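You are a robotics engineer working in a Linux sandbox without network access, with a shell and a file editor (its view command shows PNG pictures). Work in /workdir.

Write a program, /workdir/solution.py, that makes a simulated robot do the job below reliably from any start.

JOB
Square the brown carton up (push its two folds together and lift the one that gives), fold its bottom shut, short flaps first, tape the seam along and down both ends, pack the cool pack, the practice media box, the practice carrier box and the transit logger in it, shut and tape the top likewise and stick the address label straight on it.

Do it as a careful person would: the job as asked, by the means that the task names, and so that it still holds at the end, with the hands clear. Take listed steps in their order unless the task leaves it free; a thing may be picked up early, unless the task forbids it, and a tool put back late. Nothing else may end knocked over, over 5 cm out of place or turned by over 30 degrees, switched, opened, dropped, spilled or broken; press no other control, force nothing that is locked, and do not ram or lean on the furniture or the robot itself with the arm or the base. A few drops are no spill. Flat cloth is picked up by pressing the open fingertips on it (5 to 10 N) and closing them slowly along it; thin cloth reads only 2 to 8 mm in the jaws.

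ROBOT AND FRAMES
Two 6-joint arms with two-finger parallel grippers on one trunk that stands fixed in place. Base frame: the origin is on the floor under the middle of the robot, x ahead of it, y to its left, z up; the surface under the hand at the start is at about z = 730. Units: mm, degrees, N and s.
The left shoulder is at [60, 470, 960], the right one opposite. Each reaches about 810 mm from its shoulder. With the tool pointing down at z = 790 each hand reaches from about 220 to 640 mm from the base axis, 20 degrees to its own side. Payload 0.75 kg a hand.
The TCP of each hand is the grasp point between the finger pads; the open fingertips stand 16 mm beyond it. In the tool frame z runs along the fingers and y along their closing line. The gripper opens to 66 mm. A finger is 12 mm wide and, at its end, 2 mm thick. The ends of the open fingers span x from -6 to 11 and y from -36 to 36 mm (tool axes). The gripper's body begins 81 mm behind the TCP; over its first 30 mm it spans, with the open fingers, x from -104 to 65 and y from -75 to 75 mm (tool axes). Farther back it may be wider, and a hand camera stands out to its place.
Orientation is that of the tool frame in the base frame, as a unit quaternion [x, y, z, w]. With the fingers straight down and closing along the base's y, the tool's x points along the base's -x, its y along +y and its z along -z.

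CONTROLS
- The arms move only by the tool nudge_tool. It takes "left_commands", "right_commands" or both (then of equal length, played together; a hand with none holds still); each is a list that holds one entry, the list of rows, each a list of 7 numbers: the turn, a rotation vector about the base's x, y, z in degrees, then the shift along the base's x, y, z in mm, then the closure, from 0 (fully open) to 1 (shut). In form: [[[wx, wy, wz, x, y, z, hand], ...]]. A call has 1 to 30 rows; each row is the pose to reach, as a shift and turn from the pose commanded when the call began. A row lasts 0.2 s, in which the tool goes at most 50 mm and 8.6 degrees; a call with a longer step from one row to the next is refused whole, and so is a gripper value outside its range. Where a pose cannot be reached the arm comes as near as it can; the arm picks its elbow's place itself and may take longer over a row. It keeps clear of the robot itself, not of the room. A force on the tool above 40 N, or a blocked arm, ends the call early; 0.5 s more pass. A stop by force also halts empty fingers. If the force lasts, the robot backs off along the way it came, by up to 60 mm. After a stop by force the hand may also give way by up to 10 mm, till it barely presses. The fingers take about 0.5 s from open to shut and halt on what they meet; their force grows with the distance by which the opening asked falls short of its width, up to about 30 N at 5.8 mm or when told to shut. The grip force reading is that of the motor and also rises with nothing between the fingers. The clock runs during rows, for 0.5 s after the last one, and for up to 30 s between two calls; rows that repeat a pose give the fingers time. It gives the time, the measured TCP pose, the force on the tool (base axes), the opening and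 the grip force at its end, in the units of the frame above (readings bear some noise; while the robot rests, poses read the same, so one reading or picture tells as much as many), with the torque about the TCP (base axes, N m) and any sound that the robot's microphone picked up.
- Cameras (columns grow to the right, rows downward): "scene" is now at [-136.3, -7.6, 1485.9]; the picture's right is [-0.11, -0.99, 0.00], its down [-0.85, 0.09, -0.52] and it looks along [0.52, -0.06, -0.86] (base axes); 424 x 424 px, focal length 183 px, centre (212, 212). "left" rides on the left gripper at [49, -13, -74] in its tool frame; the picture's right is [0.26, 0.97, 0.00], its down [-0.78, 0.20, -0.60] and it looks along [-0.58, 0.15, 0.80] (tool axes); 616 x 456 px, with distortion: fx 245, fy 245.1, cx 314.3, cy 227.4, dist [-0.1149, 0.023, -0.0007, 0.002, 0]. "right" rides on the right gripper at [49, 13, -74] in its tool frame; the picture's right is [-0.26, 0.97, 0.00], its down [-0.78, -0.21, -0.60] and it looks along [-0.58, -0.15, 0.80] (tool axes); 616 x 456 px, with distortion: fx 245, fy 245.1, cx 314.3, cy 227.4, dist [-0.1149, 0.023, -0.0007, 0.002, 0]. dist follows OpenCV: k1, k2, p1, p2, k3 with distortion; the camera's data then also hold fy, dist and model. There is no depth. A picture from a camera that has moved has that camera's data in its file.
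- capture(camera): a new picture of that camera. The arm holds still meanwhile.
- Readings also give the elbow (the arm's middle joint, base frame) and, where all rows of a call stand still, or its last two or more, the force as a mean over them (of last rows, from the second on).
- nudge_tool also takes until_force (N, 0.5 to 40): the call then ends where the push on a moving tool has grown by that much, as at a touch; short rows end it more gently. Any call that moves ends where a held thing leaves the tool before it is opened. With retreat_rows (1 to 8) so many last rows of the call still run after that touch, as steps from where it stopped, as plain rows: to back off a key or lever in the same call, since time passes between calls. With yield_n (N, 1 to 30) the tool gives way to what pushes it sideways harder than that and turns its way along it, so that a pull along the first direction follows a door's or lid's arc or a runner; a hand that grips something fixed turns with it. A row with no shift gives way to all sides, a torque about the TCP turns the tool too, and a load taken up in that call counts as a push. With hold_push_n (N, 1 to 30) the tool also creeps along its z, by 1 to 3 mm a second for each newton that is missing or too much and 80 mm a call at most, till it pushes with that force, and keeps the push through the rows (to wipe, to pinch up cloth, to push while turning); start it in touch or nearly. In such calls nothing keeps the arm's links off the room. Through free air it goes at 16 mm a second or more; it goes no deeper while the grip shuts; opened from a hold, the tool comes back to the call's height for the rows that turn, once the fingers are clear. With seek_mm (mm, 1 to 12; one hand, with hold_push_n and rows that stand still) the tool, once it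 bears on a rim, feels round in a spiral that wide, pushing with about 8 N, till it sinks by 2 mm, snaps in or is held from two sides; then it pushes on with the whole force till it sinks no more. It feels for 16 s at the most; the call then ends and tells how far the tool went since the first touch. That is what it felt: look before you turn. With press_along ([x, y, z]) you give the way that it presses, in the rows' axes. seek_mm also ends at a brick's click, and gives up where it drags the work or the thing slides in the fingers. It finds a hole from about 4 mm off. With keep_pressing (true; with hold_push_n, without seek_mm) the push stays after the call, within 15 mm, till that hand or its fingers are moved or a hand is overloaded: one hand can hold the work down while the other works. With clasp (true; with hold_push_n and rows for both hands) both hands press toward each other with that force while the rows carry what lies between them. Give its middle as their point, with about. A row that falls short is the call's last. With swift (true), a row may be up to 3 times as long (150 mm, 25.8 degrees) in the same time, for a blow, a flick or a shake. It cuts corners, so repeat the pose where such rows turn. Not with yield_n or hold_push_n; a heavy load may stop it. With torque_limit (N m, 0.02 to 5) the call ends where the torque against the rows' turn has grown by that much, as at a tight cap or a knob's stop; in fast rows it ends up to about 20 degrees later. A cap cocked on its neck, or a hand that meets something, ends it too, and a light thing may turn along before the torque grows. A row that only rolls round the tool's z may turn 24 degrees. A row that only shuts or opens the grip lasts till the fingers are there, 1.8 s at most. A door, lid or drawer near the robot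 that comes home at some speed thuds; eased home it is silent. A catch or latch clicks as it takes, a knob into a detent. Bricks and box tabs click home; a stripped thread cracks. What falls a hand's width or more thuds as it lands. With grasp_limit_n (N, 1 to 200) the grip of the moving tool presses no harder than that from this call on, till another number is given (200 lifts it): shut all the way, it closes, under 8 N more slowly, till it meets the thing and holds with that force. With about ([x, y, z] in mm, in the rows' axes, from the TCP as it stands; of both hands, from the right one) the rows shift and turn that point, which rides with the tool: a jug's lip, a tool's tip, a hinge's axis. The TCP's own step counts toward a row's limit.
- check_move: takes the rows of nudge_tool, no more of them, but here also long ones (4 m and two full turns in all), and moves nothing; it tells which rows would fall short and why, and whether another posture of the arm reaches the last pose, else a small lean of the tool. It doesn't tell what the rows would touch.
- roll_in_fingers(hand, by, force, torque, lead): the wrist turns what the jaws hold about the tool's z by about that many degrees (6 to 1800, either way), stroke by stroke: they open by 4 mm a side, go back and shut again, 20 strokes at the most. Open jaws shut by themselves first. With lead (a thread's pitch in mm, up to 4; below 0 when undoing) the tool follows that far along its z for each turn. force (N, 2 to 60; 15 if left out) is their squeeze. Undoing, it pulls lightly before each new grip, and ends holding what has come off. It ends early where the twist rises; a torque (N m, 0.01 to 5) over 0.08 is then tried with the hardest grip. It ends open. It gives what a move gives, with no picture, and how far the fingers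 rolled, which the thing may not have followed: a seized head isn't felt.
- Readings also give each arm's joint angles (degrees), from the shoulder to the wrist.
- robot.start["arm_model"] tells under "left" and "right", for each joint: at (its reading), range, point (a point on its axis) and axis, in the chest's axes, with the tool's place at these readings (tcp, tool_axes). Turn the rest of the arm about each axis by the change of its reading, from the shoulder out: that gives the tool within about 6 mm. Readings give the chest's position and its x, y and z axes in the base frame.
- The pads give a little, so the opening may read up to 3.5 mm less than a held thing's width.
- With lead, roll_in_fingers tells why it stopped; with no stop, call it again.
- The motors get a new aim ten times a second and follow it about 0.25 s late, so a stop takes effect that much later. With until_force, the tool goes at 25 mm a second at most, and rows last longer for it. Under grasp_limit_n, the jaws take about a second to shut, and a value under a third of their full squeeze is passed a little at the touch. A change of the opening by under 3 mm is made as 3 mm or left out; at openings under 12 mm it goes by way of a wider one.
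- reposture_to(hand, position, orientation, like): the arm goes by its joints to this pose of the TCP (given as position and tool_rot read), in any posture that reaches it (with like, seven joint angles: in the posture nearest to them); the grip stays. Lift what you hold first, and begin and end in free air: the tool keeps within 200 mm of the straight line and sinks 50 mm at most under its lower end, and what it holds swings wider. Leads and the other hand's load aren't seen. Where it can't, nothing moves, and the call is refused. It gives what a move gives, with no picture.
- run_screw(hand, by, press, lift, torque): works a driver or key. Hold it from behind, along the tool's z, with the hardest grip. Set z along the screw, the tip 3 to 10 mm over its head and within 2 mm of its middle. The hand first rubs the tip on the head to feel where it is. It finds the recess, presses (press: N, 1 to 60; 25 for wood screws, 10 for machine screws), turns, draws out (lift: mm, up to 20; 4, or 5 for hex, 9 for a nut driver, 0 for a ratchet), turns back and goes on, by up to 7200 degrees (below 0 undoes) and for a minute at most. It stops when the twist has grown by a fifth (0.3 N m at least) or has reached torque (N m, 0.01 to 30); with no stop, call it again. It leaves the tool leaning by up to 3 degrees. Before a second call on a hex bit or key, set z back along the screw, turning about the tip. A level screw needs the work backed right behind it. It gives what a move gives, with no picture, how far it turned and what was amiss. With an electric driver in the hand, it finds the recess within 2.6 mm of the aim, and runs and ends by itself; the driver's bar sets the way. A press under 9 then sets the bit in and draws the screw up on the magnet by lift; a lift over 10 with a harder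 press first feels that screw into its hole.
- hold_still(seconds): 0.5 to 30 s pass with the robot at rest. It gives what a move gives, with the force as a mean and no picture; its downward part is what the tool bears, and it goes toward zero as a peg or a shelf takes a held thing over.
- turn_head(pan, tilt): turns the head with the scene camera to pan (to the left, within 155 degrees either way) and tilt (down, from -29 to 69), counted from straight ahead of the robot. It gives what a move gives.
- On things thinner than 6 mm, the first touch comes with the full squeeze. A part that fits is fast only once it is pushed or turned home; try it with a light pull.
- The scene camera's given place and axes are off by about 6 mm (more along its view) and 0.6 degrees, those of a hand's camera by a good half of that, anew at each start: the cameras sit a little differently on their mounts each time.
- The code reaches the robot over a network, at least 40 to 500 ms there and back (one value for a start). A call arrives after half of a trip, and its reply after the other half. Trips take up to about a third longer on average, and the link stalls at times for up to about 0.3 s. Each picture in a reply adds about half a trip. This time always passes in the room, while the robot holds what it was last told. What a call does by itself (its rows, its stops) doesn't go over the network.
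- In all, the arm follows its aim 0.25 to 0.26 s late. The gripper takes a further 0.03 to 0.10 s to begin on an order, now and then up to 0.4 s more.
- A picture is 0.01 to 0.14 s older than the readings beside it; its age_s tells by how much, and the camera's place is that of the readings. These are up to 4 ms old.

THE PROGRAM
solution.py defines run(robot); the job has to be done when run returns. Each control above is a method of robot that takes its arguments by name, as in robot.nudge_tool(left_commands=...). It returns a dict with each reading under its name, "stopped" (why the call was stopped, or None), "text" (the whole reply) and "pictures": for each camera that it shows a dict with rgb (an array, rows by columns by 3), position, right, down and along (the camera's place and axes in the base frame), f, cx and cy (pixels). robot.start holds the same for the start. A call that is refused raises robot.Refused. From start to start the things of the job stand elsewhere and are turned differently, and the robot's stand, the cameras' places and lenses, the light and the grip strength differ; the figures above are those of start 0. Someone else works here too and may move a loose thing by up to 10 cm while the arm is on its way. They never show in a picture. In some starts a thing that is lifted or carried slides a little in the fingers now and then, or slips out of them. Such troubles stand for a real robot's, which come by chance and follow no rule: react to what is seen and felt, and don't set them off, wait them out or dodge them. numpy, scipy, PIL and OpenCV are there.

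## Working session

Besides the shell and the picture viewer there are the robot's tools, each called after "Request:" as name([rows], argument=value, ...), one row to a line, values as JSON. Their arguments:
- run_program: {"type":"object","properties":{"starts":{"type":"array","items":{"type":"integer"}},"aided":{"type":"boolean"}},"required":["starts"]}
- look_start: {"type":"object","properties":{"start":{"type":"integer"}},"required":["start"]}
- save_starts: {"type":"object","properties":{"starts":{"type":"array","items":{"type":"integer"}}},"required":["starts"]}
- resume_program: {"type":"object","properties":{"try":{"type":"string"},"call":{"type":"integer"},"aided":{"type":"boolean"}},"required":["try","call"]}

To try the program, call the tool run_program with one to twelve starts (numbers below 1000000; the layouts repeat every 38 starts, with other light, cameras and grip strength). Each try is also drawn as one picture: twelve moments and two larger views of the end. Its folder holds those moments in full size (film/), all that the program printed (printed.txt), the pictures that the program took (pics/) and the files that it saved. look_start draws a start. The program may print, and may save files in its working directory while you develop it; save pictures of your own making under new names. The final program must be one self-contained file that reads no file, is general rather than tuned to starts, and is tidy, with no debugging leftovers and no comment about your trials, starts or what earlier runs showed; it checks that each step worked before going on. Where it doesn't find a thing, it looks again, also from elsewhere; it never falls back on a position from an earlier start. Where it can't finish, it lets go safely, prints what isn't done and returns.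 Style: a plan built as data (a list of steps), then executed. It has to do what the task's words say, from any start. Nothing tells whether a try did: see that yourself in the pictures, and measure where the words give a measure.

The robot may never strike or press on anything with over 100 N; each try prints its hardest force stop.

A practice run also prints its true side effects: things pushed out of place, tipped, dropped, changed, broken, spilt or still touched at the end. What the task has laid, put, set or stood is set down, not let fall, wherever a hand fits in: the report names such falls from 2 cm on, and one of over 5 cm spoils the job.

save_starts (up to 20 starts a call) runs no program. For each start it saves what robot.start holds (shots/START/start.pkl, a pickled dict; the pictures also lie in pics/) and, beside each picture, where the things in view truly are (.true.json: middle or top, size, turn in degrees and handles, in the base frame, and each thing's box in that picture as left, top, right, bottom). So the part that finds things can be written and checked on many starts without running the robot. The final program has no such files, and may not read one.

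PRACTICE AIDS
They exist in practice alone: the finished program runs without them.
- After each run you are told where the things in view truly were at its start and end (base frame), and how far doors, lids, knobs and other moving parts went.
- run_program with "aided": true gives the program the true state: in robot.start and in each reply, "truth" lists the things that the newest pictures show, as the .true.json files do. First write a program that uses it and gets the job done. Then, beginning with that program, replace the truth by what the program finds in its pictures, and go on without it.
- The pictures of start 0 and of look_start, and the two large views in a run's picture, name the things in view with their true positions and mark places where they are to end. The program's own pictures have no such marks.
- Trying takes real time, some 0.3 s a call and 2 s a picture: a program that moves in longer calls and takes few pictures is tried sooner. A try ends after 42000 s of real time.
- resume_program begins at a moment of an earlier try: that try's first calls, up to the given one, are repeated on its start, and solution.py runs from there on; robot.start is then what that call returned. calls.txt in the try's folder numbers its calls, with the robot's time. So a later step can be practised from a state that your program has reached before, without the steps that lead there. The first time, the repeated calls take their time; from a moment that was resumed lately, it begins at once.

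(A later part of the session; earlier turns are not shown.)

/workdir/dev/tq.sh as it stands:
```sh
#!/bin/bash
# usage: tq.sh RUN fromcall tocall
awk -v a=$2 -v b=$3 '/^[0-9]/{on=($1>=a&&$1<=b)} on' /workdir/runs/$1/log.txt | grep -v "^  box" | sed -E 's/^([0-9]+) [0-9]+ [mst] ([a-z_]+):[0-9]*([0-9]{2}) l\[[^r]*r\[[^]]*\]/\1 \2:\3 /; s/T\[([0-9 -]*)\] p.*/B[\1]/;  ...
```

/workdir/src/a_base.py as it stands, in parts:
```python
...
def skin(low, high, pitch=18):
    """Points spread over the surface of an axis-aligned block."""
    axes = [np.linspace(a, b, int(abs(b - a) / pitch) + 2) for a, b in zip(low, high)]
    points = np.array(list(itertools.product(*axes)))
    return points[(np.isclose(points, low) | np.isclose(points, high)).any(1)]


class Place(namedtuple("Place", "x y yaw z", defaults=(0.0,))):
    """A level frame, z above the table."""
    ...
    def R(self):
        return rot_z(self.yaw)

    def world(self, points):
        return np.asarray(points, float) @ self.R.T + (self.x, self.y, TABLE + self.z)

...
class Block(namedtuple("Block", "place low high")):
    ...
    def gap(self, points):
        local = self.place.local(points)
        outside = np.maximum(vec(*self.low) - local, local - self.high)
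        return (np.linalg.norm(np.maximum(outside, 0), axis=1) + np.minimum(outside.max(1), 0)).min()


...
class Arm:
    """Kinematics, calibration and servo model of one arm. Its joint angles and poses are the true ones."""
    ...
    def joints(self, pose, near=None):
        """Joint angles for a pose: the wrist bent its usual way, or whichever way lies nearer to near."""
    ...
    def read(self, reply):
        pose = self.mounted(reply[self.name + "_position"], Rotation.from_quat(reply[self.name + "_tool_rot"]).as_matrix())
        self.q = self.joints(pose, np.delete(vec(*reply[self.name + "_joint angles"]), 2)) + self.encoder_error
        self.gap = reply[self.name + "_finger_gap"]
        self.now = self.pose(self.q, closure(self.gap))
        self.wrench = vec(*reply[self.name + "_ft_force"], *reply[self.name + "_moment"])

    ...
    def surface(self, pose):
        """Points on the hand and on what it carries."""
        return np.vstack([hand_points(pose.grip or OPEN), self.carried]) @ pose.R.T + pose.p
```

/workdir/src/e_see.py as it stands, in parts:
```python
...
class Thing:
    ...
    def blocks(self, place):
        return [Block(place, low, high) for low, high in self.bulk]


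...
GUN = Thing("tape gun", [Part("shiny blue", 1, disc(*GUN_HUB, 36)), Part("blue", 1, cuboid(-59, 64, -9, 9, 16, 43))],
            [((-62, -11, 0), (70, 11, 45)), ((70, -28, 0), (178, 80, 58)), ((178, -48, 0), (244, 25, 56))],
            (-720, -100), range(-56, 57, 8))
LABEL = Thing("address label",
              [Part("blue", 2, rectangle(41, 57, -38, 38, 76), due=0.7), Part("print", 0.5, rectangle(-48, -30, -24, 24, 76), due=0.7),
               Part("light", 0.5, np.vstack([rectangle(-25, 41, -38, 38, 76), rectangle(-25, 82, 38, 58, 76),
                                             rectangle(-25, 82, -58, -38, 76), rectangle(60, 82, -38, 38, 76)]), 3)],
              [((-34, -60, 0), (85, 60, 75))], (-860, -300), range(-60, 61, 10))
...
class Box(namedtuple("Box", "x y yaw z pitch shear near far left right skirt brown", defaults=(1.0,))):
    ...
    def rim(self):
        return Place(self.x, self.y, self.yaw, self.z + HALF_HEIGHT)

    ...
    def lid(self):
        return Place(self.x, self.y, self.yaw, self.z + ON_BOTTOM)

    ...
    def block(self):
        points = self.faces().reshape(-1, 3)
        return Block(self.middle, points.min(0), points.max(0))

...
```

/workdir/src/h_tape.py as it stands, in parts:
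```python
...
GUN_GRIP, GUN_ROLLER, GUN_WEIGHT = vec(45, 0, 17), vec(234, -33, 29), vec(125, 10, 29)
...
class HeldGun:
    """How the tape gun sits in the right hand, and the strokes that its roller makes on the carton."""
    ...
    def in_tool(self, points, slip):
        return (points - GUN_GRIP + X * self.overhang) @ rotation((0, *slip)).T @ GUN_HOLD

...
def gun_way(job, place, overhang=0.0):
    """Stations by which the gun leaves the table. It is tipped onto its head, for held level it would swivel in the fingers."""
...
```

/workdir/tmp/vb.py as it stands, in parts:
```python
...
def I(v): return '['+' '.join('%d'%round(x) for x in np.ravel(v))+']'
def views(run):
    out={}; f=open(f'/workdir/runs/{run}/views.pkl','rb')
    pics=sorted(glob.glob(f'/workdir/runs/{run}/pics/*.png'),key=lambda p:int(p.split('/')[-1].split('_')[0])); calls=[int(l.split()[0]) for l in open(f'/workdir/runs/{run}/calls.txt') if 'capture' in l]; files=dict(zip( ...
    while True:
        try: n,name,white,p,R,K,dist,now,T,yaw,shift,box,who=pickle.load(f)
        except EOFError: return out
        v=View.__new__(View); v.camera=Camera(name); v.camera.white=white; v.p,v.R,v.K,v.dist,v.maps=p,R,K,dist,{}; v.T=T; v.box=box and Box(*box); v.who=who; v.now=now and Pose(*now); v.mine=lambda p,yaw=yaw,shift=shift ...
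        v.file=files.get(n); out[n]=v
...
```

```bash
cd /workdir && dev/tq.sh 105_start8 640 750 190; echo; dev/tq.sh 105_start17 245 258; dev/tq.sh 105_start17 345 362
```

```text
641 roll:41 e[1 -1 -1]g19 roller[1 20 12]  gun(-3.6 1. ) T[-1 -4 15 -1 0]
643 roll:41 e[-1 -1 -1]g19 rip roller[-1 39 12]  gun(-3.4 1.3) T[-2 -4 16 -1 0]
645 roll:41 e[-1 -1 -3]g19 rip, rip roller[-3 57 11]  gun(-3.4 1.3) T[-2 -3 16 -1 1]
647 roll:41 e[-2 2 -7]g19 roller[-5 79 10]  gun(-2.9 2.4) T[-3 -3 16 0 2]
649 roll:41 e[-5 4 -2]g19 roller[-6 75 11]  gun(-2.8 2.5) T[-2 -3 16 -1 2]
651 roll:41 e[-3 3 -5]g19 rip roller[-4 82 11]  gun(-3.4 2.2) T[-2 -4 16 -1 2]
653 roll:41 e[-3 3 -8]g20 roller[-3 96 10] 
654 down_the_end:60 e[-6 2 -4]g19 rip roller[-7 132 3] R[-8 145 0]w[0 -1] B[404 -115 17 52] gun(-3. -0.3) T[-4 -3 16 0 -1]
657 down_the_end:62 e[-3 0 2]g19 roller[-3 133 -14] R[2 139 -14]w[0 -1] B[404 -115 17 52] gun(-6.9 -1. ) T[-4 -2 16 0 -1] STOP 660 stopped in row 3 (right hand): the force on the tool passed
661 withdraw:82 e[1 -4 -15]g19 rip roller[-6 128 19] R[-4 137 17]w[-5 -2] B[404 -115 17 52]
663 land:28 e[0 -3 -13]g19 roller[-5 122 16] 
664 land:29 e[1 -4 -11]g19 roller[-5 61 15]  gun(-8.3 -5.8) T[-3 -4 15 -5 -3]
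666 land:31 e[2 -3 -11]g19 roller[-4 64 12] 
668 land:32 e[-1 -1 -1]g19 roller[-5 69 21] 
669 land:33 e[-1 2 -1]g19 snap, rip roller[-5 71 11]  gun(-10.3 -1.3) T[-3 -4 16 -6 -1]
671 roll:41 e[-1 2 -2]g19 rip roller[-7 66 11]  gun(-10.3 -1.3) T[-3 -4 16 -6 0]
673 roll:41 e[-1 2 -4]g19 rip roller[-7 83 10]  gun(-10.3 -0.8) T[-4 -4 16 -7 0]
675 roll:41 e[-2 3 -5]g19 rip roller[-7 103 9] 
676 down_the_end:60 e[-4 2 5]g19 roller[-7 134 11] R[-4 137 13]w[-6 0] B[404 -115 17 52] gun(-10.3 -1.8) T[-5 -3 16 -6 0]
679 down_the_end:62 e[-2 1 10]g19 roller[-5 136 -8] R[2 137 -3]w[-7 0] B[404 -115 17 52] gun(-7. -2.8) T[-6 -2 16 -7 0]
682 down_the_end:67 e[2 -3 8]g19 roller[-2 125 -10] R[-7 125 -4]w[-7 -1] B[406 -122 17 52] gun(-7. -0.9) T[-6 -3 16 -7 -1]
685 down_the_end:67 e[2 -3 9]g19 roller[-2 123 -14] R[-5 122 -8]w[-7 0] B[407 -124 17 52] gun(-7.1 -9. ) T[-5 -3 16 -7 0]
688 down_the_end:67 e[9 -12 -2]g19 roller[2 109 -16] R[-2 109 -10]w[-7 0] B[413 -136 17 52] gun(-6.7 -0.5) T[-6 -2 16 -7 0]
691 down_the_end:67 e[11 -14 -2]g19 roller[3 94 -15] R[0 96 -10]w[-7 -1] B[417 -150 17 52] gun(-6.8 4. ) T[-6 -2 16 -7 -1]
694 withdraw:82 e[0 -1 0]g19 roller[4 95 32] R[0 94 34]w[-7 -1] B[419 -154 16 52]
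696 land:28 e[0 -3 6]g19 roller[5 95 32] 
697 land:29 e[1 0 4]g19 roller[6 71 28]  gun(-7. -2.) T[-3 -4 15 -7 -1]
699 land:31 e[0 1 1]g19 roller[4 71 23] 
699 land:32 e[0 1 1]g19 roller[4 71 23] 
700 land:33 e[-1 4 -1]g19 roller[2 71 11]  gun(-7. -2.5) T[-3 -5 16 -8 -1]
702 roll:41 e[-2 5 0]g19 roller[1 73 11]  gun(-8. 0.) T[-3 -5 16 -7 -1]
704 roll:41 e[-5 4 -18]g19 roller[-6 96 -5]  gun(-7. -0.5) T[-4 -4 16 -7 0]
706 roll:41 e[-5 4 -18]g19 roller[-7 116 -12] 
707 down_the_end:60 e[-5 2 6]g19 roller[0 134 12] R[-4 138 14]w[-7 0] B[419 -155 16 52] gun(-7. 1.) T[-6 -3 16 -7 0]
710 down_the_end:62 e[-1 -1 11]g19 roller[3 134 -7] R[0 142 -11]w[-7 0] B[419 -155 16 52] gun(-7.2 -7.7) T[-6 -3 16 -7 0]
713 down_the_end:67 e[6 -8 0]g19 roller[9 115 -9] R[6 105 10]w[-7 0] B[419 -155 16 52] gun(-6.9 1.8) T[-6 -2 16 -7 0]
716 withdraw:82 e[0 0 1]g19 roller[4 136 32] R[1 118 42]w[-7 0] B[419 -155 16 52]
!! no tape comes off the gun
718 let_go:50 e[0 0 0]g19 roller[4 137 32] 
719 let_go:51 e[-1 0 1]g19 roller[-22 136 40] 
720 let_go:52 e[0 -1 2]g19 roller[-27 111 41] 
722 put_back:41 e[1 -4 -1]g19 snap roller[-9 -282 406] 
724 put_back:42 e[2 -1 -1]g19 roller[-212 -259 20] 
726 put_back:43 e[6 0 3]g19 roller[68 -330 -43] 
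727 set_down:76 e[4 1 2]g19 roller[73 -329 -33] 
729 set_down:77 e[0 0 1]g19 roller[71 -330 -37]  STOP 730 stopped in row 3 (right hand): the force on the tool passed its limit at 40 N (the readings are from after the stop); the commanded 
731 let_go:50 e[3 1 2]g19 roller[85 -323 -33] 
732 let_go:51 e[3 0 2]g19 roller[82 -323 -1] 
733 let_go:52 e[1 4 2]g19 roller[73 -344 87] 
735 put_back:41 e[2 1 3]g18 roller[-7 -279 411] 
737 put_back:42 e[1 0 2]g18 roller[-214 -258 23] 
739 put_back:43 e[1 0 2]g18 roller[64 -330 -46] 
740 set_down:76 e[2 0 1]g18 roller[72 -329 -37] 
742 set_down:77 e[2 0 1]g18 roller[72 -331 -37] 
743 set_down:78 e[7 0 15]g18F[-11 -7 34] roller[79 -326 -34]  STOP 744 stopped in row 3 (right hand): the force on the tool passed its limit at 40 N (the readings are from after the stop); t
745 let_go:50 e[-3 0 0]g50 
746 let_go:51 e[-4 3 -1]g50 
747 let_go:52 e[-3 3 -1]g50 
748 let_go:56 e[2 2 3] 



247 take_gun:23 e[0 0 0]g38 
248 take_gun:23 e[-2 0 1]g38  find tape gun [417 -451 5] T[402 -451 5 29 0]
252 take_gun:23 e[-1 0 -1]g38 
253 take_gun:27 e[0 -1 2]g38F[-8 -1 24]  STOP 254 stopped in row 1 (right hand): the force on the tool passed its limit at 40 N (the readings are from after the stop); th
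!! stopped in row 1 (right hand): the force on the tool passed its limit at 40 N
255 let_go:50 e[0 0 0]g42 
256 let_go:51 e[0 1 0]g41 
257 let_go:52 e[2 2 2]g41 
258 let_go:56 e[0 2 2] 


345 roll:41 e[3 3 -3]g20 rip roller[4 89 13]  gun(-4.1 2.3) T[0 1 8 -3 1]
347 roll:41 e[1 3 -4]g20 roller[3 103 13] 
348 down_the_end:60 e[0 0 3]g20 roller[1 133 8] R[0 137 9]w[-3 1] B[412 -115 16 126] gun(-3.9 2.1) T[-2 1 8 -3 0]
351 down_the_end:62 e[3 -1 10]g20 roller[5 133 -8] R[13 138 -13]w[-3 0] B[412 -115 16 127] gun(-4.2 1.1) T[-1 0 9 -3 0]
354 down_the_end:67 e[6 -2 -13]g20F[4 30 -11] roller[6 121 -27] R[12 126 -34]w[-3 -1] B[412 -115 16 127] gun(-4.1 3.6) T[0 -1 9 -3 -1] STOP 357 stopped in row 3 (right ha
360 withdraw:82 e[16 -16 -8]g20 rip roller[14 117 27] R[13 126 22]w[-6 -2] B[425 -138 19 126]
362 land:28 e[15 -16 -8]g20 roller[14 97 22] 
```

```bash
cd /workdir && sed -n 655,664p runs/105_start8/calls.txt | cut -c1-400; ls runs/105_start8 | head -40
```

```text
655 1050.6 s capture
656 1051.0 s capture
657 1056.0 s nudge_tool
658 1056.2 s capture
659 1056.6 s capture
660 1058.5 s nudge_tool
661 1064.9 s nudge_tool
662 1065.2 s capture
663 1066.6 s nudge_tool
664 1070.5 s nudge_tool
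calls.txt
ck1.pkl
ck10.pkl
ck11.pkl
ck12.pkl
ck13.pkl
ck14.pkl
ck15.pkl
ck16.pkl
ck17.pkl
ck2.pkl
ck3.pkl
ck4.pkl
ck5.pkl
ck6.pkl
ck7.pkl
ck8.pkl
ck9.pkl
film
film.png
log.txt
pics
printed.txt
solution.py
views.pkl
```

```bash
cd /workdir && grep -E "^(657|661|663|664|666|668|669|679) " runs/105_start8/log.txt | cut -c1-170; echo; grep -E "^(351|354|360|362|363|365|367|368) " runs/105_start17/log.txt | cut -c1-170
```

```text
657 1056 m down_the_end:1662 l[60 93 5]e[0 1 3]g0F[-5 7 27] r[26 282 108]e[-3 0 2]g19b[3 3 8 -4 3 2]  roller[-3 133 -14] R[2 139 -14]w[0 -1] T[404 -115 17 52] p-90 r-0 s-
661 1065 m withdraw:1682 l[60 92 5]e[0 0 0]g0 r[27 219 190]e[1 -4 -15]g19b[3 3 8 -4 3 2] rip roller[-6 128 19] R[-4 137 17]w[-5 -2] T[404 -115 17 52] p-90 r-0 s-2 bt90 ft
663 1067 m land:1628 l[60 92 5]e[0 0 0]g0 r[26 214 187]e[0 -3 -13]g19b[3 3 8 -4 3 2]  roller[-5 122 16] 
664 1070 m land:1629 l[60 92 5]e[0 0 0]g0 r[30 89 206]e[1 -4 -11]g19b[3 3 8 -4 3 2]  roller[-5 61 15] 
666 1073 m land:1631 l[60 92 5]e[0 0 0]g0 r[29 75 205]e[2 -3 -11]g19b[3 3 8 -4 3 2]  roller[-4 64 12] 
668 1074 s land:1632 l[60 92 5]e[0 0 0]g0 r[27 77 215]e[-1 -1 -1]g19  roller[-5 69 21] 
669 1077 m land:1633 l[60 92 5]e[0 0 0]g0 r[27 80 205]e[-1 2 -1]g19 snap, rip roller[-5 71 11] 
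679 1095 m down_the_end:1662 l[60 92 5]e[0 0 0]g0 r[23 282 121]e[-2 1 10]g19  roller[-5 136 -8] R[2 137 -3]w[-7 0] T[404 -115 17 52] p-90 r-0 s-2 bt90 ft90 lt89 held[295 

351 590 m down_the_end:1662 l[61 92 8]e[1 0 7]g0F[-1 1 26]b[0 -2 7 1 -4 -3] r[23 287 110]e[3 -1 10]g20  roller[5 133 -8] R[13 138 -13]w[-3 0] T[412 -115 16 127] p90 r-0 s
354 593 m down_the_end:1667 l[61 92 8]e[1 0 7]g0F[0 2 25]b[0 -2 7 1 -4 -3] r[26 280 85]e[6 -2 -13]g20F[4 30 -11]  roller[6 121 -27] R[12 126 -34]w[-3 -1] T[412 -115 16 12
360 605 m withdraw:1682 l[61 92 9]e[0 0 0]g0b[0 -2 7 1 -4 -3] r[44 215 193]e[16 -16 -8]g20 rip roller[14 117 27] R[13 126 22]w[-6 -2] T[425 -138 19 126] p90 r-0 s-0 bb90 
362 608 m land:1628 l[61 92 9]e[0 0 0]g0b[0 -2 7 1 -4 -3] r[44 192 190]e[15 -16 -8]g20  roller[14 97 22] 
363 611 m land:1629 l[61 92 9]e[0 0 0]g0b[0 -2 7 1 -4 -3] r[52 82 210]e[16 -18 -6]g20  roller[14 48 21] 
365 613 m land:1631 l[61 92 9]e[0 0 0]g0b[0 -2 7 1 -4 -3] r[51 79 206]e[15 -17 -8]g20  roller[13 51 16] 
367 615 s land:1632 l[61 92 9]e[0 0 0]g0b[0 -2 7 1 -4 -3] r[37 92 214]e[2 -4 1]g20  roller[5 67 23] 
368 617 m land:1633 l[61 92 9]e[0 0 0]g0b[0 -2 7 1 -4 -3] r[35 97 204]e[-1 1 1]g20 snap, rip roller[2 70 13] 
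```

```bash
cd /workdir && grep -E "^(72[4-9]|73[0-3]|739|74[0-8]) " runs/105_start8/log.txt | cut -c1-200; grep -E "^(729|730|743|744) " runs/105_start8/calls.txt; ls runs/105_start8/film; grep -n "frame\|find tape" runs/105_start8/log.txt | cut -c1-250; grep -E "set_down|take_gun" runs/105_start8/log.txt | grep -v "^[45]" | cut -c1-160 | head -30
```

```text
724 1171 t put_back:1742 l[78 135 106]e[-5 2 -7]g12 r[-291 -170 176]e[2 -1 -1]g19  roller[-212 -259 20] 
726 1180 m put_back:1743 l[78 135 106]e[-5 2 -7]g12 r[-90 -219 -71]e[6 0 3]g19  roller[68 -330 -43] 
727 1181 m set_down:1076 l[78 135 106]e[-5 2 -7]g12 r[-79 -220 -86]e[4 1 2]g19  roller[73 -329 -33] 
729 1183 s set_down:1077 l[78 135 106]e[-5 2 -7]g12 r[-82 -222 -87]e[0 0 1]g19  roller[71 -330 -37] 
731 1186 m let_go:2050 l[82 138 105]e[4 2 -1]g24 r[-72 -221 -86]e[3 1 2]g19  roller[85 -323 -33] 
732 1188 m let_go:2051 l[97 155 117]e[3 3 -6]g24 r[-74 -221 -52]e[3 0 2]g19  roller[82 -323 -1] 
733 1190 m let_go:2052 l[104 178 155]e[3 2 -5]g24 r[-84 -241 37]e[1 4 2]g19  roller[73 -344 87] 
739 1216 m put_back:1743 l[104 178 155]e[3 2 -5]g24 r[-94 -219 -72]e[1 0 2]g18  roller[64 -330 -46] 
740 1217 m set_down:1076 l[104 178 155]e[3 2 -5]g24 r[-81 -221 -87]e[2 0 1]g18  roller[72 -329 -37] 
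742 1219 s set_down:1077 l[104 178 155]e[3 2 -5]g24 r[-81 -222 -87]e[2 0 1]g18  roller[72 -331 -37] 
743 1220 m set_down:1078 l[104 178 155]e[3 2 -5]g24 r[-76 -222 -88]e[7 0 15]g18F[-11 -7 34]  roller[79 -326 -34] 
745 1223 m let_go:2050 l[99 180 151]e[-6 2 -4]g36 r[-79 -221 -87]e[-3 0 0]g50  
746 1225 m let_go:2051 l[114 196 162]e[-6 1 -11]g36 r[-81 -218 -55]e[-4 3 -1]g50  
747 1227 m let_go:2052 l[121 220 163]e[-6 1 -10]g36 r[-89 -242 35]e[-3 3 -1]g50  
748 1233 t let_go:2056 l[96 476 141]e[-4 -1 -6] r[-158 -318 149]e[2 2 3]  
729 1182.7 s nudge_tool
730 1184.4 s nudge_tool
743 1220.3 s nudge_tool
744 1221.5 s nudge_tool
00_0s.png
01_567s.png
02_763s.png
03_944s.png
04_1098s.png
05_1138s.png
06_1260s.png
07_1312s.png
08_1352s.png
09_1388s.png
10_1413s.png
11_1441s.png
10:frame 0.3574271358766799 [2. 0. 0.] flat carton[295 33 9][2 -2] tape gun[351 -356 1][3 -3] dress label[273 -509 -19][0 -3] cool pack[432 391 371][5 -3] e media box[269 438 144][9 3] carrier box[322 253 223][-23 11] nsit logger[489 134 130][4 -3]
163:  find tape gun [351 -358 1] T[347 -353 1 29 0]
165:  find tape gun [352 -357 0] T[347 -353 1 29 0]
168:  find tape gun [347 -357 1] T[347 -353 1 29 0]
424:  find tape gun [356 -356 1] T[353 -352 1 29 0]
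426:  find tape gun [357 -356 1] T[353 -352 1 29 0]
429:  find tape gun [356 -357 2] T[353 -352 1 29 0]
60 92 m set_down:1082 l[568 422 81]e[-2 1 -4]g54 r[362 -474 252]e[0 0 0]  
75 115 m set_down:1076 l[554 276 25]e[4 1 5]g39 r[362 -474 252]e[1 0 0]  
77 117 s set_down:1077 l[550 277 17]e[0 2 -3]g39 r[362 -474 252]e[1 0 0]  
78 118 m set_down:1078 l[551 276 11]e[1 1 5]g39 r[362 -474 252]e[1 0 0]  
79 120 m set_down:1081 l[550 277 4]e[0 2 -2]g54 r[362 -474 252]e[1 0 0]  
80 122 m set_down:1082 l[547 278 76]e[-3 3 -5]g54 r[362 -474 252]e[1 0 0]  
236 375 t take_gun:1723 l[387 -55 180]e[0 0 2]F[-2 3 22] r[397 -357 99]e[0 -1 0]g38  
239 377 m take_gun:1723 l[387 -55 180]e[0 0 2] r[397 -358 48]e[0 -1 2]g38  
243 380 s take_gun:1723 l[387 -55 180]e[0 0 2]F[-1 2 22] r[399 -357 46]e[2 0 0]g38  
244 381 m take_gun:1723 l[387 -55 180]e[0 0 2] r[399 -357 6]e[1 0 0]g38  
246 381 s take_gun:1723 l[387 -55 180]e[0 0 2] r[399 -357 6]e[1 0 0]g38  
247 384 m take_gun:1727 l[388 -55 180]e[0 0 2] r[401 -357 4]e[3 0 3]g38  
251 396 m take_gun:1730 l[388 -55 180]e[1 0 2]F[-2 3 22] r[181 -371 281]e[1 1 1]g22  roller[-237 -217 -71] 
253 405 t take_gun:1731 l[388 -55 180]e[1 0 2]F[-2 2 23] r[319 -487 531]e[1 0 3]g22  roller[-20 -318 320] 
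340 548 m set_down:1076 l[61 91 48]e[1 -1 -4]g0 r[-91 -222 -159]e[1 -1 2]g22  roller[75 -314 -132] 
341 549 s set_down:1077 l[61 91 48]e[1 -1 -4]g0 r[-91 -221 -161]e[1 0 0]g22  roller[75 -313 -136] 
342 550 m set_down:1078 l[61 91 48]e[1 -1 -4]g0 r[-89 -221 -173]e[3 0 3]g22  roller[77 -312 -147] 
343 552 m set_down:1081 l[61 91 48]e[1 -1 -4]g0 r[-90 -221 -176]e[2 0 0]g38  
344 554 m set_down:1082 l[61 91 48]e[1 -1 -4]g0 r[-96 -219 -104]e[-4 2 -3]g38  
727 1181 m set_down:1076 l[78 135 106]e[-5 2 -7]g12 r[-79 -220 -86]e[4 1 2]g19  roller[73 -329 -33] 
729 1183 s set_down:1077 l[78 135 106]e[-5 2 -7]g12 r[-82 -222 -87]e[0 0 1]g19  roller[71 -330 -37] 
740 1217 m set_down:1076 l[104 178 155]e[3 2 -5]g24 r[-81 -221 -87]e[2 0 1]g18  roller[72 -329 -37] 
742 1219 s set_down:1077 l[104 178 155]e[3 2 -5]g24 r[-81 -222 -87]e[2 0 1]g18  roller[72 -331 -37] 
743 1220 m set_down:1078 l[104 178 155]e[3 2 -5]g24 r[-76 -222 -88]e[7 0 15]g18F[-11 -7 34]  roller[79 -326 -34] 
    gun = take_gun(job)
  File "solution.py", line 1723, in take_gun
    gun = take_gun(job)
  File "solution.py", line 1723, in take_gun
    gun = take_gun(job)
  File "solution.py", line 1723, in take_gun
```

```bash
cd /workdir && grep -n "frame\|find tape\|find addr" runs/105_start56/log.txt | cut -c1-250; sed -n 315,345p runs/105_start56/log.txt | cut -c1-190; grep -n "put_back\|take_gun:173" runs/105_start56/log.txt | cut -c1-160; grep -n "^GUN\b\|^LABEL\b" -A8 src/e_see.py | cut -c1-220
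```

```text
9:frame -0.519152253966989 [-2.1 -1.3  0. ] flat carton[438 71 -9][-2 -1] tape gun[356 -332 -6][3 -1] dress label[403 -489 -7][-1 -2] cool pack[416 394 273][1 0] e media box[496 513 312][1 2] carrier box[488 280 168][-2 1] nsit logger[302 313 93][0 1
122:  find tape gun [357 -332 -6] T[353 -332 -7 29 0]
124:  find tape gun [356 -332 -6] T[353 -332 -7 29 0]
127:  find tape gun [357 -331 -6] T[353 -332 -7 29 0]
243:  find tape gun [358 -333 -7] T[357 -333 -7 29 0]
245:  find tape gun [358 -333 -7] T[357 -333 -7 29 0]
248:  find tape gun [359 -333 -7] T[357 -333 -7 29 0]
517:  find tape gun [361 -340 -4] T[360 -340 -4 29 0]
519:  find tape gun [361 -340 -4] T[360 -340 -4 29 0]
522:  find tape gun [360 -340 -4] T[360 -340 -4 29 0]
624:  find address label [450 -496 -22] T[450 -493 -24 76 0]
627:  find address label [448 -493 -23] T[450 -493 -24 76 0]
  gun [-1.3 -2.9] [1 -10 4] T[2 -1 14 -1 -5]
429 574 m down_the_end:1667 l[61 89 6]e[1 -3 4]g0F[-7 6 24]b[0 4 -6 -2 -2 2] r[31 263 119]e[7 -7 -4]g21F[0 22 -6]  roller[2 112 -6] R[3 125 -20]w[0 -8] T[409 -122 17 126] p90 r0 s-0 bb90 fb9
  gun [-0.6 -5.9] [-1 -20 2] T[2 -2 14 0 -8]
432 576 m down_the_end:1667 l[61 89 6]e[1 -3 4]g0F[-8 4 24]b[0 4 -6 -2 -2 2] r[31 255 125]e[7 -9 -1]g22F[1 22 -7] rip roller[2 105 0] R[5 125 -21]w[0 -11] T[409 -122 17 126] p90 r0 s-0 bb90 
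  gun [  0.2 -10. ] [-5 -33 -1] T[3 -2 14 0 -11]
435 578 m down_the_end:1675 l[61 89 6]e[1 -3 4]g0F[-8 6 24]b[0 4 -6 -2 -2 2] r[33 243 96]e[9 -12 2]g23 rip roller[4 99 -37] R[10 125 -60]w[1 -12] T[409 -122 17 126] p90 r0 s-0 bb90 fb90 lb90
  gun [  0.5 -11.4] [-7 -37 -2] T[3 -2 15 1 -12]
438 585 m cut:1687 l[61 89 6]e[1 -3 4]g0F[-8 5 25]b[0 4 -6 -2 -2 2] r[39 177 145]e[11 -16 -1]g24 snap roller[9 100 -35] R[14 134 -47]w[1 -13] T[409 -122 17 126] p90 r0 s-0 bb90 fb90 lb90 hel
441 594 m cut:1688 l[61 89 6]e[1 -3 4]g0F[-8 6 26]b[0 4 -6 -2 -2 2] r[31 -196 251]e[-1 1 2]g19  roller[0 -143 62] R[16 -148 57]w[4 -1] T[409 -122 17 126] p90 r0 s-0 bb90 fb90 lb90 held[462 -
443 597 m tape_seam:1857 l[61 90 48]e[1 -2 -4]g0b[0 4 -6 -2 -2 2] r[31 -196 251]e[-1 1 2]g19  roller[0 -144 62] 
444 603 t put_back:1741 l[61 90 51]e[1 -2 0]g0b[0 4 -6 -2 -2 2] r[-191 -332 353]e[0 -1 0]g19  roller[3 -307 326] 
446 611 t put_back:1742 l[61 90 51]e[1 -2 0]g0b[0 4 -6 -2 -2 2] r[-285 -169 105]e[1 -1 -1]g19  roller[-212 -236 -66] 
  STOP 447 stopped in row 28 (right hand): the arm was blocked (hand on something outside); the commanded pose is now the measured one
448 618 m let_go:2050 l[61 90 53]e[0 0 1]g12b[0 4 -6 -2 -2 2] r[-143 -186 -31]e[-3 -1 1]g24  roller[-23 -315 -119] 
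449 620 m let_go:2051 l[78 106 59]e[1 -1 -9]g12b[0 4 -6 -2 -2 2] r[-135 -188 -4]e[-8 2 0]g19  roller[-13 -313 -97] 
450 621 m let_go:2052 l[85 132 77]e[1 1 -10]g12b[0 4 -6 -2 -2 2] r[-138 -214 79]e[-4 -1 -1]g19  roller[-15 -338 -13] 
452 629 t put_back:1741 l[85 132 77]e[1 2 -10]g12b[0 4 -6 -2 -2 2] r[-197 -332 353]e[-6 -1 0]g19  roller[-3 -312 324] 
454 637 t put_back:1742 l[85 132 77]e[1 2 -10]g12b[0 4 -6 -2 -2 2] r[-285 -168 105]e[2 0 -1]g19  roller[-211 -235 -66] 
456 646 m put_back:1743 l[85 132 77]e[1 2 -10]g12b[0 4 -6 -2 -2 2] r[-78 -204 -145]e[4 0 2]g18  roller[84 -314 -137] 
457 647 m set_down:1076 l[85 132 77]e[1 2 -10]g12b[0 4 -6 -2 -2 2] r[-64 -206 -161]e[5 -1 1]g18  roller[94 -316 -127] 
458 648 s set_down:1077 l[85 132 77]e[1 2 -10]g12b[0 4 -6 -2 -2 2] r[-69 -204 -162]e[0 1 0]g18  roller[90 -314 -131] 
459 649 m set_down:1078 l[85 132 77]e[1 2 -10]g12b[0 4 -6 -2 -2 2] r[-69 -204 -174]e[0 1 2]g18  roller[90 -315 -142] 
460 650 m set_down:1081 l[85 132 77]e[1 2 -10]g12b[0 4 -6 -2 -2 2] r[-71 -204 -175]e[-1 1 0]g39  
461 651 m set_down:1082 l[85 132 77]e[1 2 -10]g12b[0 4 -6 -2 -2 2] r[-73 -202 -103]e[-4 3 -3]g38  
462 657 t let_go:2056 l[86 478 72]e[1 -2 -2] r[-151 -324 71]e[-2 0 -2]  
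  box [409 -121 17 126] s4 [90 90 90 90] 0.99 T[409 -122 17 126] p90 r-0 s-0 bb90 fb90 lb90 rb90
466 664 t inspect:1394 l[0 186 52]e[0 1 -5] r[-2 -183 57]e[-2 2 0]  
  box [407 -118 17 126] s4 [87 87 95 73] 0.98 T[409 -122 17 126] p90 r0 s-0 bb90 fb90 lb90 rb90
470 666 t inspect:1394 l[-1 185 58]e[-1 0 1] r[0 -185 55]e[0 0 -2]  
  box [407 -119 17 126] s4 [84 90 95 67] 0.98 T[409 -122 17 126] p90 r-0 s-0 bb90 fb90 lb90 rb90
  bare []
132:198 272 m take_gun:1730 l[381 -56 181]e[-1 -2 3]F[1 0 23] r[180 -361 284]e[0 0 4]g19  roller[-216 -223 -65] 
133:200 280 t take_gun:1731 l[381 -56 181]e[-1 -2 3]F[0 -2 23] r[317 -494 531]e[0 -2 2]g19  roller[-7 -318 324] 
216:301 406 t put_back:1741 l[56 90 48]e[-4 -2 -4]g0 r[-197 -333 352]e[-1 -2 0]g19  roller[-7 -289 316] 
217:303 414 t put_back:1742 l[56 90 48]e[-4 -2 -4]g0 r[-289 -166 107]e[-1 0 1]g19  roller[-194 -237 -54] 
218:305 422 m put_back:1743 l[56 90 48]e[-4 -2 -3]g0 r[-82 -207 -147]e[4 0 0]g19  roller[80 -317 -114] 
253:353 487 m take_gun:1730 l[389 -49 181]e[3 2 3]F[2 0 24] r[180 -364 285]e[0 -1 6]g19  roller[-215 -228 -63] 
254:355 495 t take_gun:1731 l[389 -49 181]e[3 2 3]F[2 0 24] r[316 -494 531]e[-1 -3 2]g19  roller[-2 -315 328] 
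325:444 603 t put_back:1741 l[61 90 51]e[1 -2 0]g0b[0 4 -6 -2 -2 2] r[-191 -332 353]e[0 -1 0]g19  roller[3 -307 326] 
326:446 611 t put_back:1742 l[61 90 51]e[1 -2 0]g0b[0 4 -6 -2 -2 2] r[-285 -169 105]e[1 -1 -1]g19  roller[-212 -236 -66] 
331:452 629 t put_back:1741 l[85 132 77]e[1 2 -10]g12b[0 4 -6 -2 -2 2] r[-197 -332 353]e[-6 -1 0]g19  roller[-3 -312 324] 
332:454 637 t put_back:1742 l[85 132 77]e[1 2 -10]g12b[0 4 -6 -2 -2 2] r[-285 -168 105]e[2 0 -1]g19  roller[-211 -235 -66] 
333:456 646 m put_back:1743 l[85 132 77]e[1 2 -10]g12b[0 4 -6 -2 -2 2] r[-78 -204 -145]e[4 0 2]g18  roller[84 -314 -137] 
527:726 1019 m take_gun:1730 l[390 -49 107]e[2 2 2]F[-2 2 24] r[181 -355 282]e[1 -1 2]g20  roller[-218 -211 5] 
528:728 1027 t take_gun:1731 l[390 -49 107]e[2 1 2]F[-1 2 24] r[317 -494 531]e[-1 -3 1]g20  roller[-11 -320 396] 
611:827 1152 t put_back:1741 l[58 92 50]e[-2 0 -1]g0 r[-203 -331 425]e[-4 -1 -1]g19  roller[-15 -303 397] 
612:829 1160 t put_back:1742 l[58 92 50]e[-2 0 -1]g0 r[-291 -165 176]e[0 0 2]g19  roller[-213 -233 13] 
613:831 1168 m put_back:1743 l[58 92 50]e[-2 0 -1]g0 r[-80 -205 -70]e[4 2 4]g18  roller[77 -315 -54] 
247:GUN = Thing("tape gun", [Part("shiny blue", 1, disc(*GUN_HUB, 36)), Part("blue", 1, cuboid(-59, 64, -9, 9, 16, 43))],
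248-            [((-62, -11, 0), (70, 11, 45)), ((70, -28, 0), (178, 80, 58)), ((178, -48, 0), (244, 25, 56))],
249-            (-720, -100), range(-56, 57, 8))
250:LABEL = Thing("address label",
251-              [Part("blue", 2, rectangle(41, 57, -38, 38, 76), due=0.7), Part("print", 0.5, rectangle(-48, -30, -24, 24, 76), due=0.7),
252-               Part("light", 0.5, np.vstack([rectangle(-25, 41, -38, 38, 76), rectangle(-25, 82, 38, 58, 76),
253-                                             rectangle(-25, 82, -58, -38, 76), rectangle(60, 82, -38, 38, 76)]), 3)],
254-              [((-34, -60, 0), (85, 60, 75))], (-860, -300), range(-60, 61, 10))
255-FLAT = Thing("flat carton", [Part("brown", 1, np.vstack([cuboid(-124, 124, -257, -38, 3, 11), cuboid(-122, 122, -38, 108, 2, 7)]))],
256-             [((-125, -258, 0), (125, 110, 13))], (-520, 420), range(-60, 61, 6))
257-
258-HALF_WIDTH, HALF_LENGTH, HALF_HEIGHT, FLAP = 78.5, 113.5, 50.75, 74.0
```

```bash
cd /workdir && ls runs/105_start56/film; ls runs/105_start56/pics | awk -F_ '$1>=436 && $1<=470' | tr '\n' ' '; grep -E "^(44[4-9]) " runs/105_start56/calls.txt; cat tmp/vb.py | head -30
```

```text
00_0s.png
01_466s.png
02_673s.png
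03_785s.png
04_900s.png
05_978s.png
06_1038s.png
07_1120s.png
08_1143s.png
09_1187s.png
10_1207s.png
11_1267s.png
436_right.json 436_right.png 438_right.json 438_right.png 441_scene.json 441_scene.png 442_right.json 442_right.png 444_scene.json 444_scene.png 445_right.json 445_right.png 447_scene.json 447_scene.png 448_right.json 448_right.png 450_scene.json 450_scene.png 451_right.json 451_right.png 453_scene.json 453_scene.png 454_right.json 454_right.png 456_scene.json 456_scene.png 457_right.json 457_right.png 459_scene.json 459_scene.png 460_right.json 460_right.png 462_scene.json 462_scene.png 463_right.json 463_right.png 465_scene.json 465_scene.png 466_right.json 466_right.png 468_scene.json 468_scene.png 444 602.9 s nudge_tool
445 609.5 s nudge_tool
446 610.9 s nudge_tool
447 617.0 s nudge_tool
448 618.2 s nudge_tool
449 619.6 s nudge_tool
import glob,pickle,sys
from PIL import Image
for f in sorted(glob.glob('/workdir/src/[a-z]_*.py')): exec(compile(open(f).read(),f,'exec'))
np.set_printoptions(precision=1,suppress=True,linewidth=200)
def I(v): return '['+' '.join('%d'%round(x) for x in np.ravel(v))+']'
def views(run):
    out={}; f=open(f'/workdir/runs/{run}/views.pkl','rb')
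    pics=sorted(glob.glob(f'/workdir/runs/{run}/pics/*.png'),key=lambda p:int(p.split('/')[-1].split('_')[0])); calls=[int(l.split()[0]) for l in open(f'/workdir/runs/{run}/calls.txt') if 'capture' in l]; files=dict(zip(calls[::-1],pics[::-1]))
    while True:
        try: n,name,white,p,R,K,dist,now,T,yaw,shift,box,who=pickle.load(f)
        except EOFError: return out
        v=View.__new__(View); v.camera=Camera(name); v.camera.white=white; v.p,v.R,v.K,v.dist,v.maps=p,R,K,dist,{}; v.T=T; v.box=box and Box(*box); v.who=who; v.now=now and Pose(*now); v.mine=lambda p,yaw=yaw,shift=shift:np.asarray(p,float)@rot_z(yaw).T+shift
        v.file=files.get(n); out[n]=v
def load(V,*ns):
    for n in ns: V[n].rgb=np.array(Image.open(V[n].file).convert('RGB'))
    return [V[n] for n in ns]
def draw(vs,faces,out='/workdir/tmp/m.png',scale=1):
    ims=[]
    for v in vs:
        im=v.rgb.copy()
        for F,col in zip(faces,[(255,0,0),(0,255,0),(0,0,255)]):
            for face in outline(F,8): cv2.polylines(im,[(v.project(face)*16).astype(np.int32)],True,col,1,cv2.LINE_AA,4)
        if v.camera.name!='scene': im=im[::-1,::-1]
        ims.append(np.pad(im,((0,456-len(im)),(0,0),(0,0))))
    Image.fromarray(cv2.resize(np.hstack(ims),None,fx=scale,fy=scale,interpolation=cv2.INTER_AREA)).save(out)
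```

```bash
cd /workdir && cat > tmp/a.py <<'E'
exec(open('tmp/vb.py').read())
V=views('105_start56')
for n,v in V.items():
    t=v.T.get('address label')
    if t and (330<n<475 or n<30): print(n,v.camera.name,v.who,I(t['centre']),round(t['yaw']),end=' | ')
E
python3 tmp/a.py | cut -c1-3000
```

```text
1 left ('survey', 991) [411 -482 806] -98 | 2 right ('survey', 991) [411 -482 806] -98 | 4 left ('survey', 994) [411 -482 806] -98 | 5 right ('survey', 994) [411 -482 806] -98 | 7 left ('survey', 994) [411 -482 806] -98 | 8 right ('survey', 994) [411 -482 806] -98 | 10 left ('survey', 994) [411 -482 806] -98 | 11 right ('survey', 994) [411 -482 806] -98 | 13 left ('survey', 994) [411 -482 806] -98 | 14 right ('survey', 994) [411 -482 806] -98 | 16 left ('survey', 994) [411 -482 806] -98 | 17 right ('survey', 994) [411 -482 806] -98 | 19 left ('survey', 994) [411 -482 806] -98 | 20 right ('survey', 994) [411 -482 806] -98 | 23 scene ('survey', 998) [411 -482 806] -98 | 24 left ('survey', 998) [411 -482 806] -98 | 25 right ('survey', 998) [411 -482 806] -98 | 28 scene ('slide_flat', 1183) [411 -482 806] -98 | 29 left ('slide_flat', 1183) [411 -482 806] -98 | 331 right ('tape_seam', 1844) [411 -482 806] -98 | 335 scene ('tape_seam', 1849) [411 -482 806] -98 | 336 left ('tape_seam', 1849) [411 -482 806] -98 | 337 right ('tape_seam', 1849) [411 -482 806] -98 | 339 scene ('take_gun', 1723) [411 -482 806] -98 | 340 right ('take_gun', 1723) [411 -482 806] -98 | 342 scene ('take_gun', 1723) [411 -482 806] -98 | 343 right ('take_gun', 1723) [411 -482 806] -98 | 347 scene ('take_gun', 1723) [411 -482 806] -98 | 348 right ('take_gun', 1723) [411 -482 806] -98 | 351 right ('seen_slip', 1574) [411 -482 806] -98 | 358 right ('seen_overhang', 1567) [411 -482 806] -98 | 359 right ('seen_slip',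 1574) [411 -482 806] -98 | 370 right ('seen_slip', 1574) [411 -482 806] -98 | 374 right ('seen_slip', 1574) [411 -482 806] -98 | 376 right ('seen_slip', 1574) [411 -482 806] -98 | 378 right ('seen_slip', 1574) [411 -482 806] -98 | 380 right ('seen_slip', 1574) [411 -482 806] -98 | 382 right ('seen_slip', 1574) [411 -482 806] -98 | 384 right ('seen_slip', 1574) [411 -482 806] -98 | 391 right ('seen_slip', 1574) [411 -482 806] -98 | 393 right ('seen_slip', 1574) [411 -482 806] -98 | 395 right ('seen_slip', 1574) [411 -482 806] -98 | 397 right ('seen_slip', 1574) [411 -482 806] -98 | 399 right ('seen_slip', 1574) [411 -482 806] -98 | 401 right ('seen_slip', 1574) [411 -482 806] -98 | 403 right ('seen_slip', 1574) [411 -482 806] -98 | 405 right ('seen_slip', 1574) [411 -482 806] -98 | 407 right ('seen_slip', 1574) [411 -482 806] -98 | 409 right ('seen_slip', 1574) [411 -482 806] -98 | 413 right ('seen_slip', 1574) [411 -482 806] -98 | 416 right ('seen_slip', 1574) [411 -482 806] -98 | 419 right ('seen_slip', 1574) [411 -482 806] -98 | 422 right ('seen_slip', 1574) [411 -482 806] -98 | 425 right ('seen_slip', 1574) [411 -482 806] -98 | 428 right ('seen_slip', 1574) [411 -482 806] -98 | 431 right ('seen_slip', 1574) [411 -482 806] -98 | 434 right ('seen_slip', 1574) [411 -482 806] -98 | 437 right ('seen_slip', 1574) [411 -482 806] -98 | 463 scene ('take_stock', 2064) [457 -488 806] -113 | 464 left ('take_stock', 2064) [457 -488 806] -113 | 465 right ('take_stock', 2064) [457 -488
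```

View /workdir/runs/105_start56/film/01_466s.png

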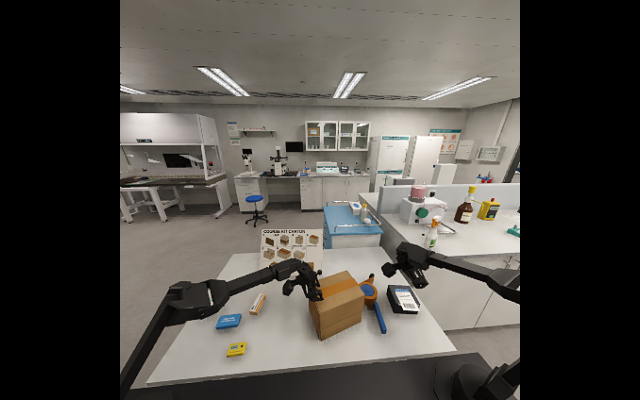

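```bash
cd /workdir && cat > tmp/a.py <<'E'
exec(open('tmp/vb.py').read())
V=views('105_start56')
box=V[437].box; print(box)
arm=Arm('right')
class J: pass
job=J(); job.rig=J(); job.rig.right=arm; job.box=box
gun=HeldGun(job)
arm.carried = gun.in_tool(np.vstack([skin(*block, pitch=45) for block in GUN.bulk]), gun.slip)
lab=Place(403,-489,-7); home=Place(356,-332,-6)
B=LABEL.blocks(lab)+[box.block()]
print(B)
job.obstacles=lambda but=None:B
for st in gun_way(job,home):
    p=st[arm]; S=arm.surface(p); n=len(arm.carried)
    fine=gun.in_tool(np.vstack([skin(*block, pitch=6) for block in GUN.bulk]), gun.slip)@p.R.T+p.p
    print(I(p.p),I(p.tip),'roller',I(p.p+p.R@gun.in_tool(GUN_ROLLER,(0,0))),[(round(b.gap(S[:-n])),round(b.gap(S[-n:])),round(b.gap(fine))) for b in B],I(arm.joints(p)))
print(box.lid.world((-143,-186,-31)),box.rim.world((-143,-186,-31)),box.lid.world((-23,-315,-119)),box.lid.world((-212,-236,-66)))
E
python3 tmp/a.py | cut -c1-3000; sed -n 258,322p src/e_see.py
```

```text
Box(x=np.float64(407.48), y=np.float64(-120.64000000000001), yaw=np.float64(16.239999999999995), z=np.float64(126.0), pitch=np.float64(0.0), shear=np.float64(1.9599999999999989), near=np.float64(90.0), far=np.float64(90.0), left=np.float64(90.0), right=np.float64(90.0), skirt=np.float64(126.0), brown=np.float64(1.0))
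[Block(place=Place(x=403, y=-489, yaw=-7, z=0.0), low=(-34, -60, 0), high=(85, 60, 75)), Block(place=Place(x=np.float64(407.48), y=np.float64(-120.64000000000001), yaw=np.float64(16.239999999999995), z=np.float64(126.0)), low=array([ -81. , -116.2, -126. ]), high=array([ 81. , 116.2,  51. ]))]
[390 -340 775] [388 -339 759] roller [575 -390 761] [(50, 45, 45), (10, 23, 23)] [21 25 117 3 42 24]
[378 -342 803] [375 -342 787] roller [560 -390 762] [(71, 40, 40), (13, 21, 21)] [19 23 113 6 55 20]
[367 -345 829] [362 -345 813] roller [542 -390 763] [(74, 36, 36), (19, 19, 19)] [18 22 109 8 67 17]
[356 -348 853] [349 -348 838] roller [520 -391 763] [(82, 33, 33), (34, 16, 16)] [17 23 105 9 79 16]
[345 -351 874] [335 -350 861] roller [496 -391 762] [(94, 29, 29), (42, 17, 17)] [16 24 102 11 89 15]
[334 -354 893] [323 -353 881] roller [468 -391 761] [(95, 25, 25), (46, 20, 20)] [15 25 100 12 98 14]
[322 -356 909] [310 -356 899] roller [437 -392 759] [(91, 20, 20), (48, 23, 22)] [15 26 98 13 106 14]
[311 -359 921] [297 -359 913] roller [404 -393 756] [(84, 18, 17), (47, 25, 25)] [14 28 98 14 113 13]
[300 -362 929] [285 -362 923] roller [370 -395 753] [(75, 16, 15), (44, 28, 27)] [14 30 98 15 118 13]
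[195 -362 1015] [180 -362 1009] roller [265 -395 839] [(164, 91, 91), (104, 91, 91)] [19 5 118 20 122 18]
[311 -474 1255] [316 -488 1260] roller [493 -417 1233] [(349, 329, 329), (252, 300, 300)] [43 -18 122 -104 116 -10]
[ 322.2 -339.2  877.5] [ 322.2 -339.2  875.8] [ 473.5 -429.5  789.5] [ 269.9 -406.5  842.5]
HALF_WIDTH, HALF_LENGTH, HALF_HEIGHT, FLAP = 78.5, 113.5, 50.75, 74.0
FLAPS = "near", "far", "left", "right"
ON_FLAPS, ON_BOTTOM = 126.0, 52.5  # height of the carton's middle


class Box(namedtuple("Box", "x y yaw z pitch shear near far left right skirt brown", defaults=(1.0,))):
    """The opened carton: its middle, its turn about its own y, its upper flaps' folds, its lower half's length, its share of brown."""

    @property
    def middle(self):
        return Place(*self[:4])

    @property
    def rim(self):
        return Place(self.x, self.y, self.yaw, self.z + HALF_HEIGHT)

    @property
    def lid(self):
        return Place(self.x, self.y, self.yaw, self.z + ON_BOTTOM)

    def resting(self):
        """No flap stays bent far outward. Lying on its side, the carton is the lower the more it is out of square."""
        box = self._replace(**{flap: max(getattr(self, flap), -30) for flap in FLAPS})
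        return box._replace(z=HALF_WIDTH * cos_sin(self.shear)[0]) if self.pitch else box

    def faces(self):
        across, along = rot_z(self.shear) @ X * HALF_WIDTH, Y * HALF_LENGTH
        faces = []
        for middle, half, fold, top in ((-across, along, self.near, 51), (across, -along, self.far, 51),
                                        (along, across, self.left, 47), (-along, -across, self.right, 47)):
            c, s = cos_sin(fold)
            edge = np.array([middle - half, middle + half]) + Z * top
            faces.append([*edge, *(edge[::-1] - Z * (top + self.skirt))])
            faces.append([*edge, *(edge[::-1] + FLAP * (c * Z + s * unit(np.cross(half, Z))))])
        return np.array(faces) @ rot_y(self.pitch).T

    def block(self):
        points = self.faces().reshape(-1, 3)
        return Block(self.middle, points.min(0), points.max(0))

    def holds(self, place, margin=0.0):
        x, y, _ = abs(self.middle.local(place.world(ZERO)))
        return x < HALF_WIDTH - margin and y < HALF_LENGTH - margin

    def or_else(self, other, views):
        """Whichever of two guesses the views bear out better."""
        def support(box):
            return sum(window.score(outline(box.middle.world(box.faces()))) for window in windows if window.usable)

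        windows = [Window(view, Part("brown", 1, self.middle.world(self.faces())), 80, 260) for view in views]
        return max(self, other, key=support)

    def fitted(self, views, **steps):
        """The carton as the views show it, with its place and the named figures free, and how well it agrees."""
        def model(*values):
            trial = Box(*values).resting()
            return [Part("brown", 1, trial.middle.world(trial.faces()), due=self.brown)]

        box, steps = self, [{"x": 8, "y": 8, "yaw": 4, **steps}.get(field, 0) for field in self._fields]
        for _ in range(5):
            values, agreement = fit(model, box, steps, views, pull=6)
            box, before = Box(*values).resting(), box
            if box.middle.distance(before.middle) < 15:
                break
        return box, agreement
```

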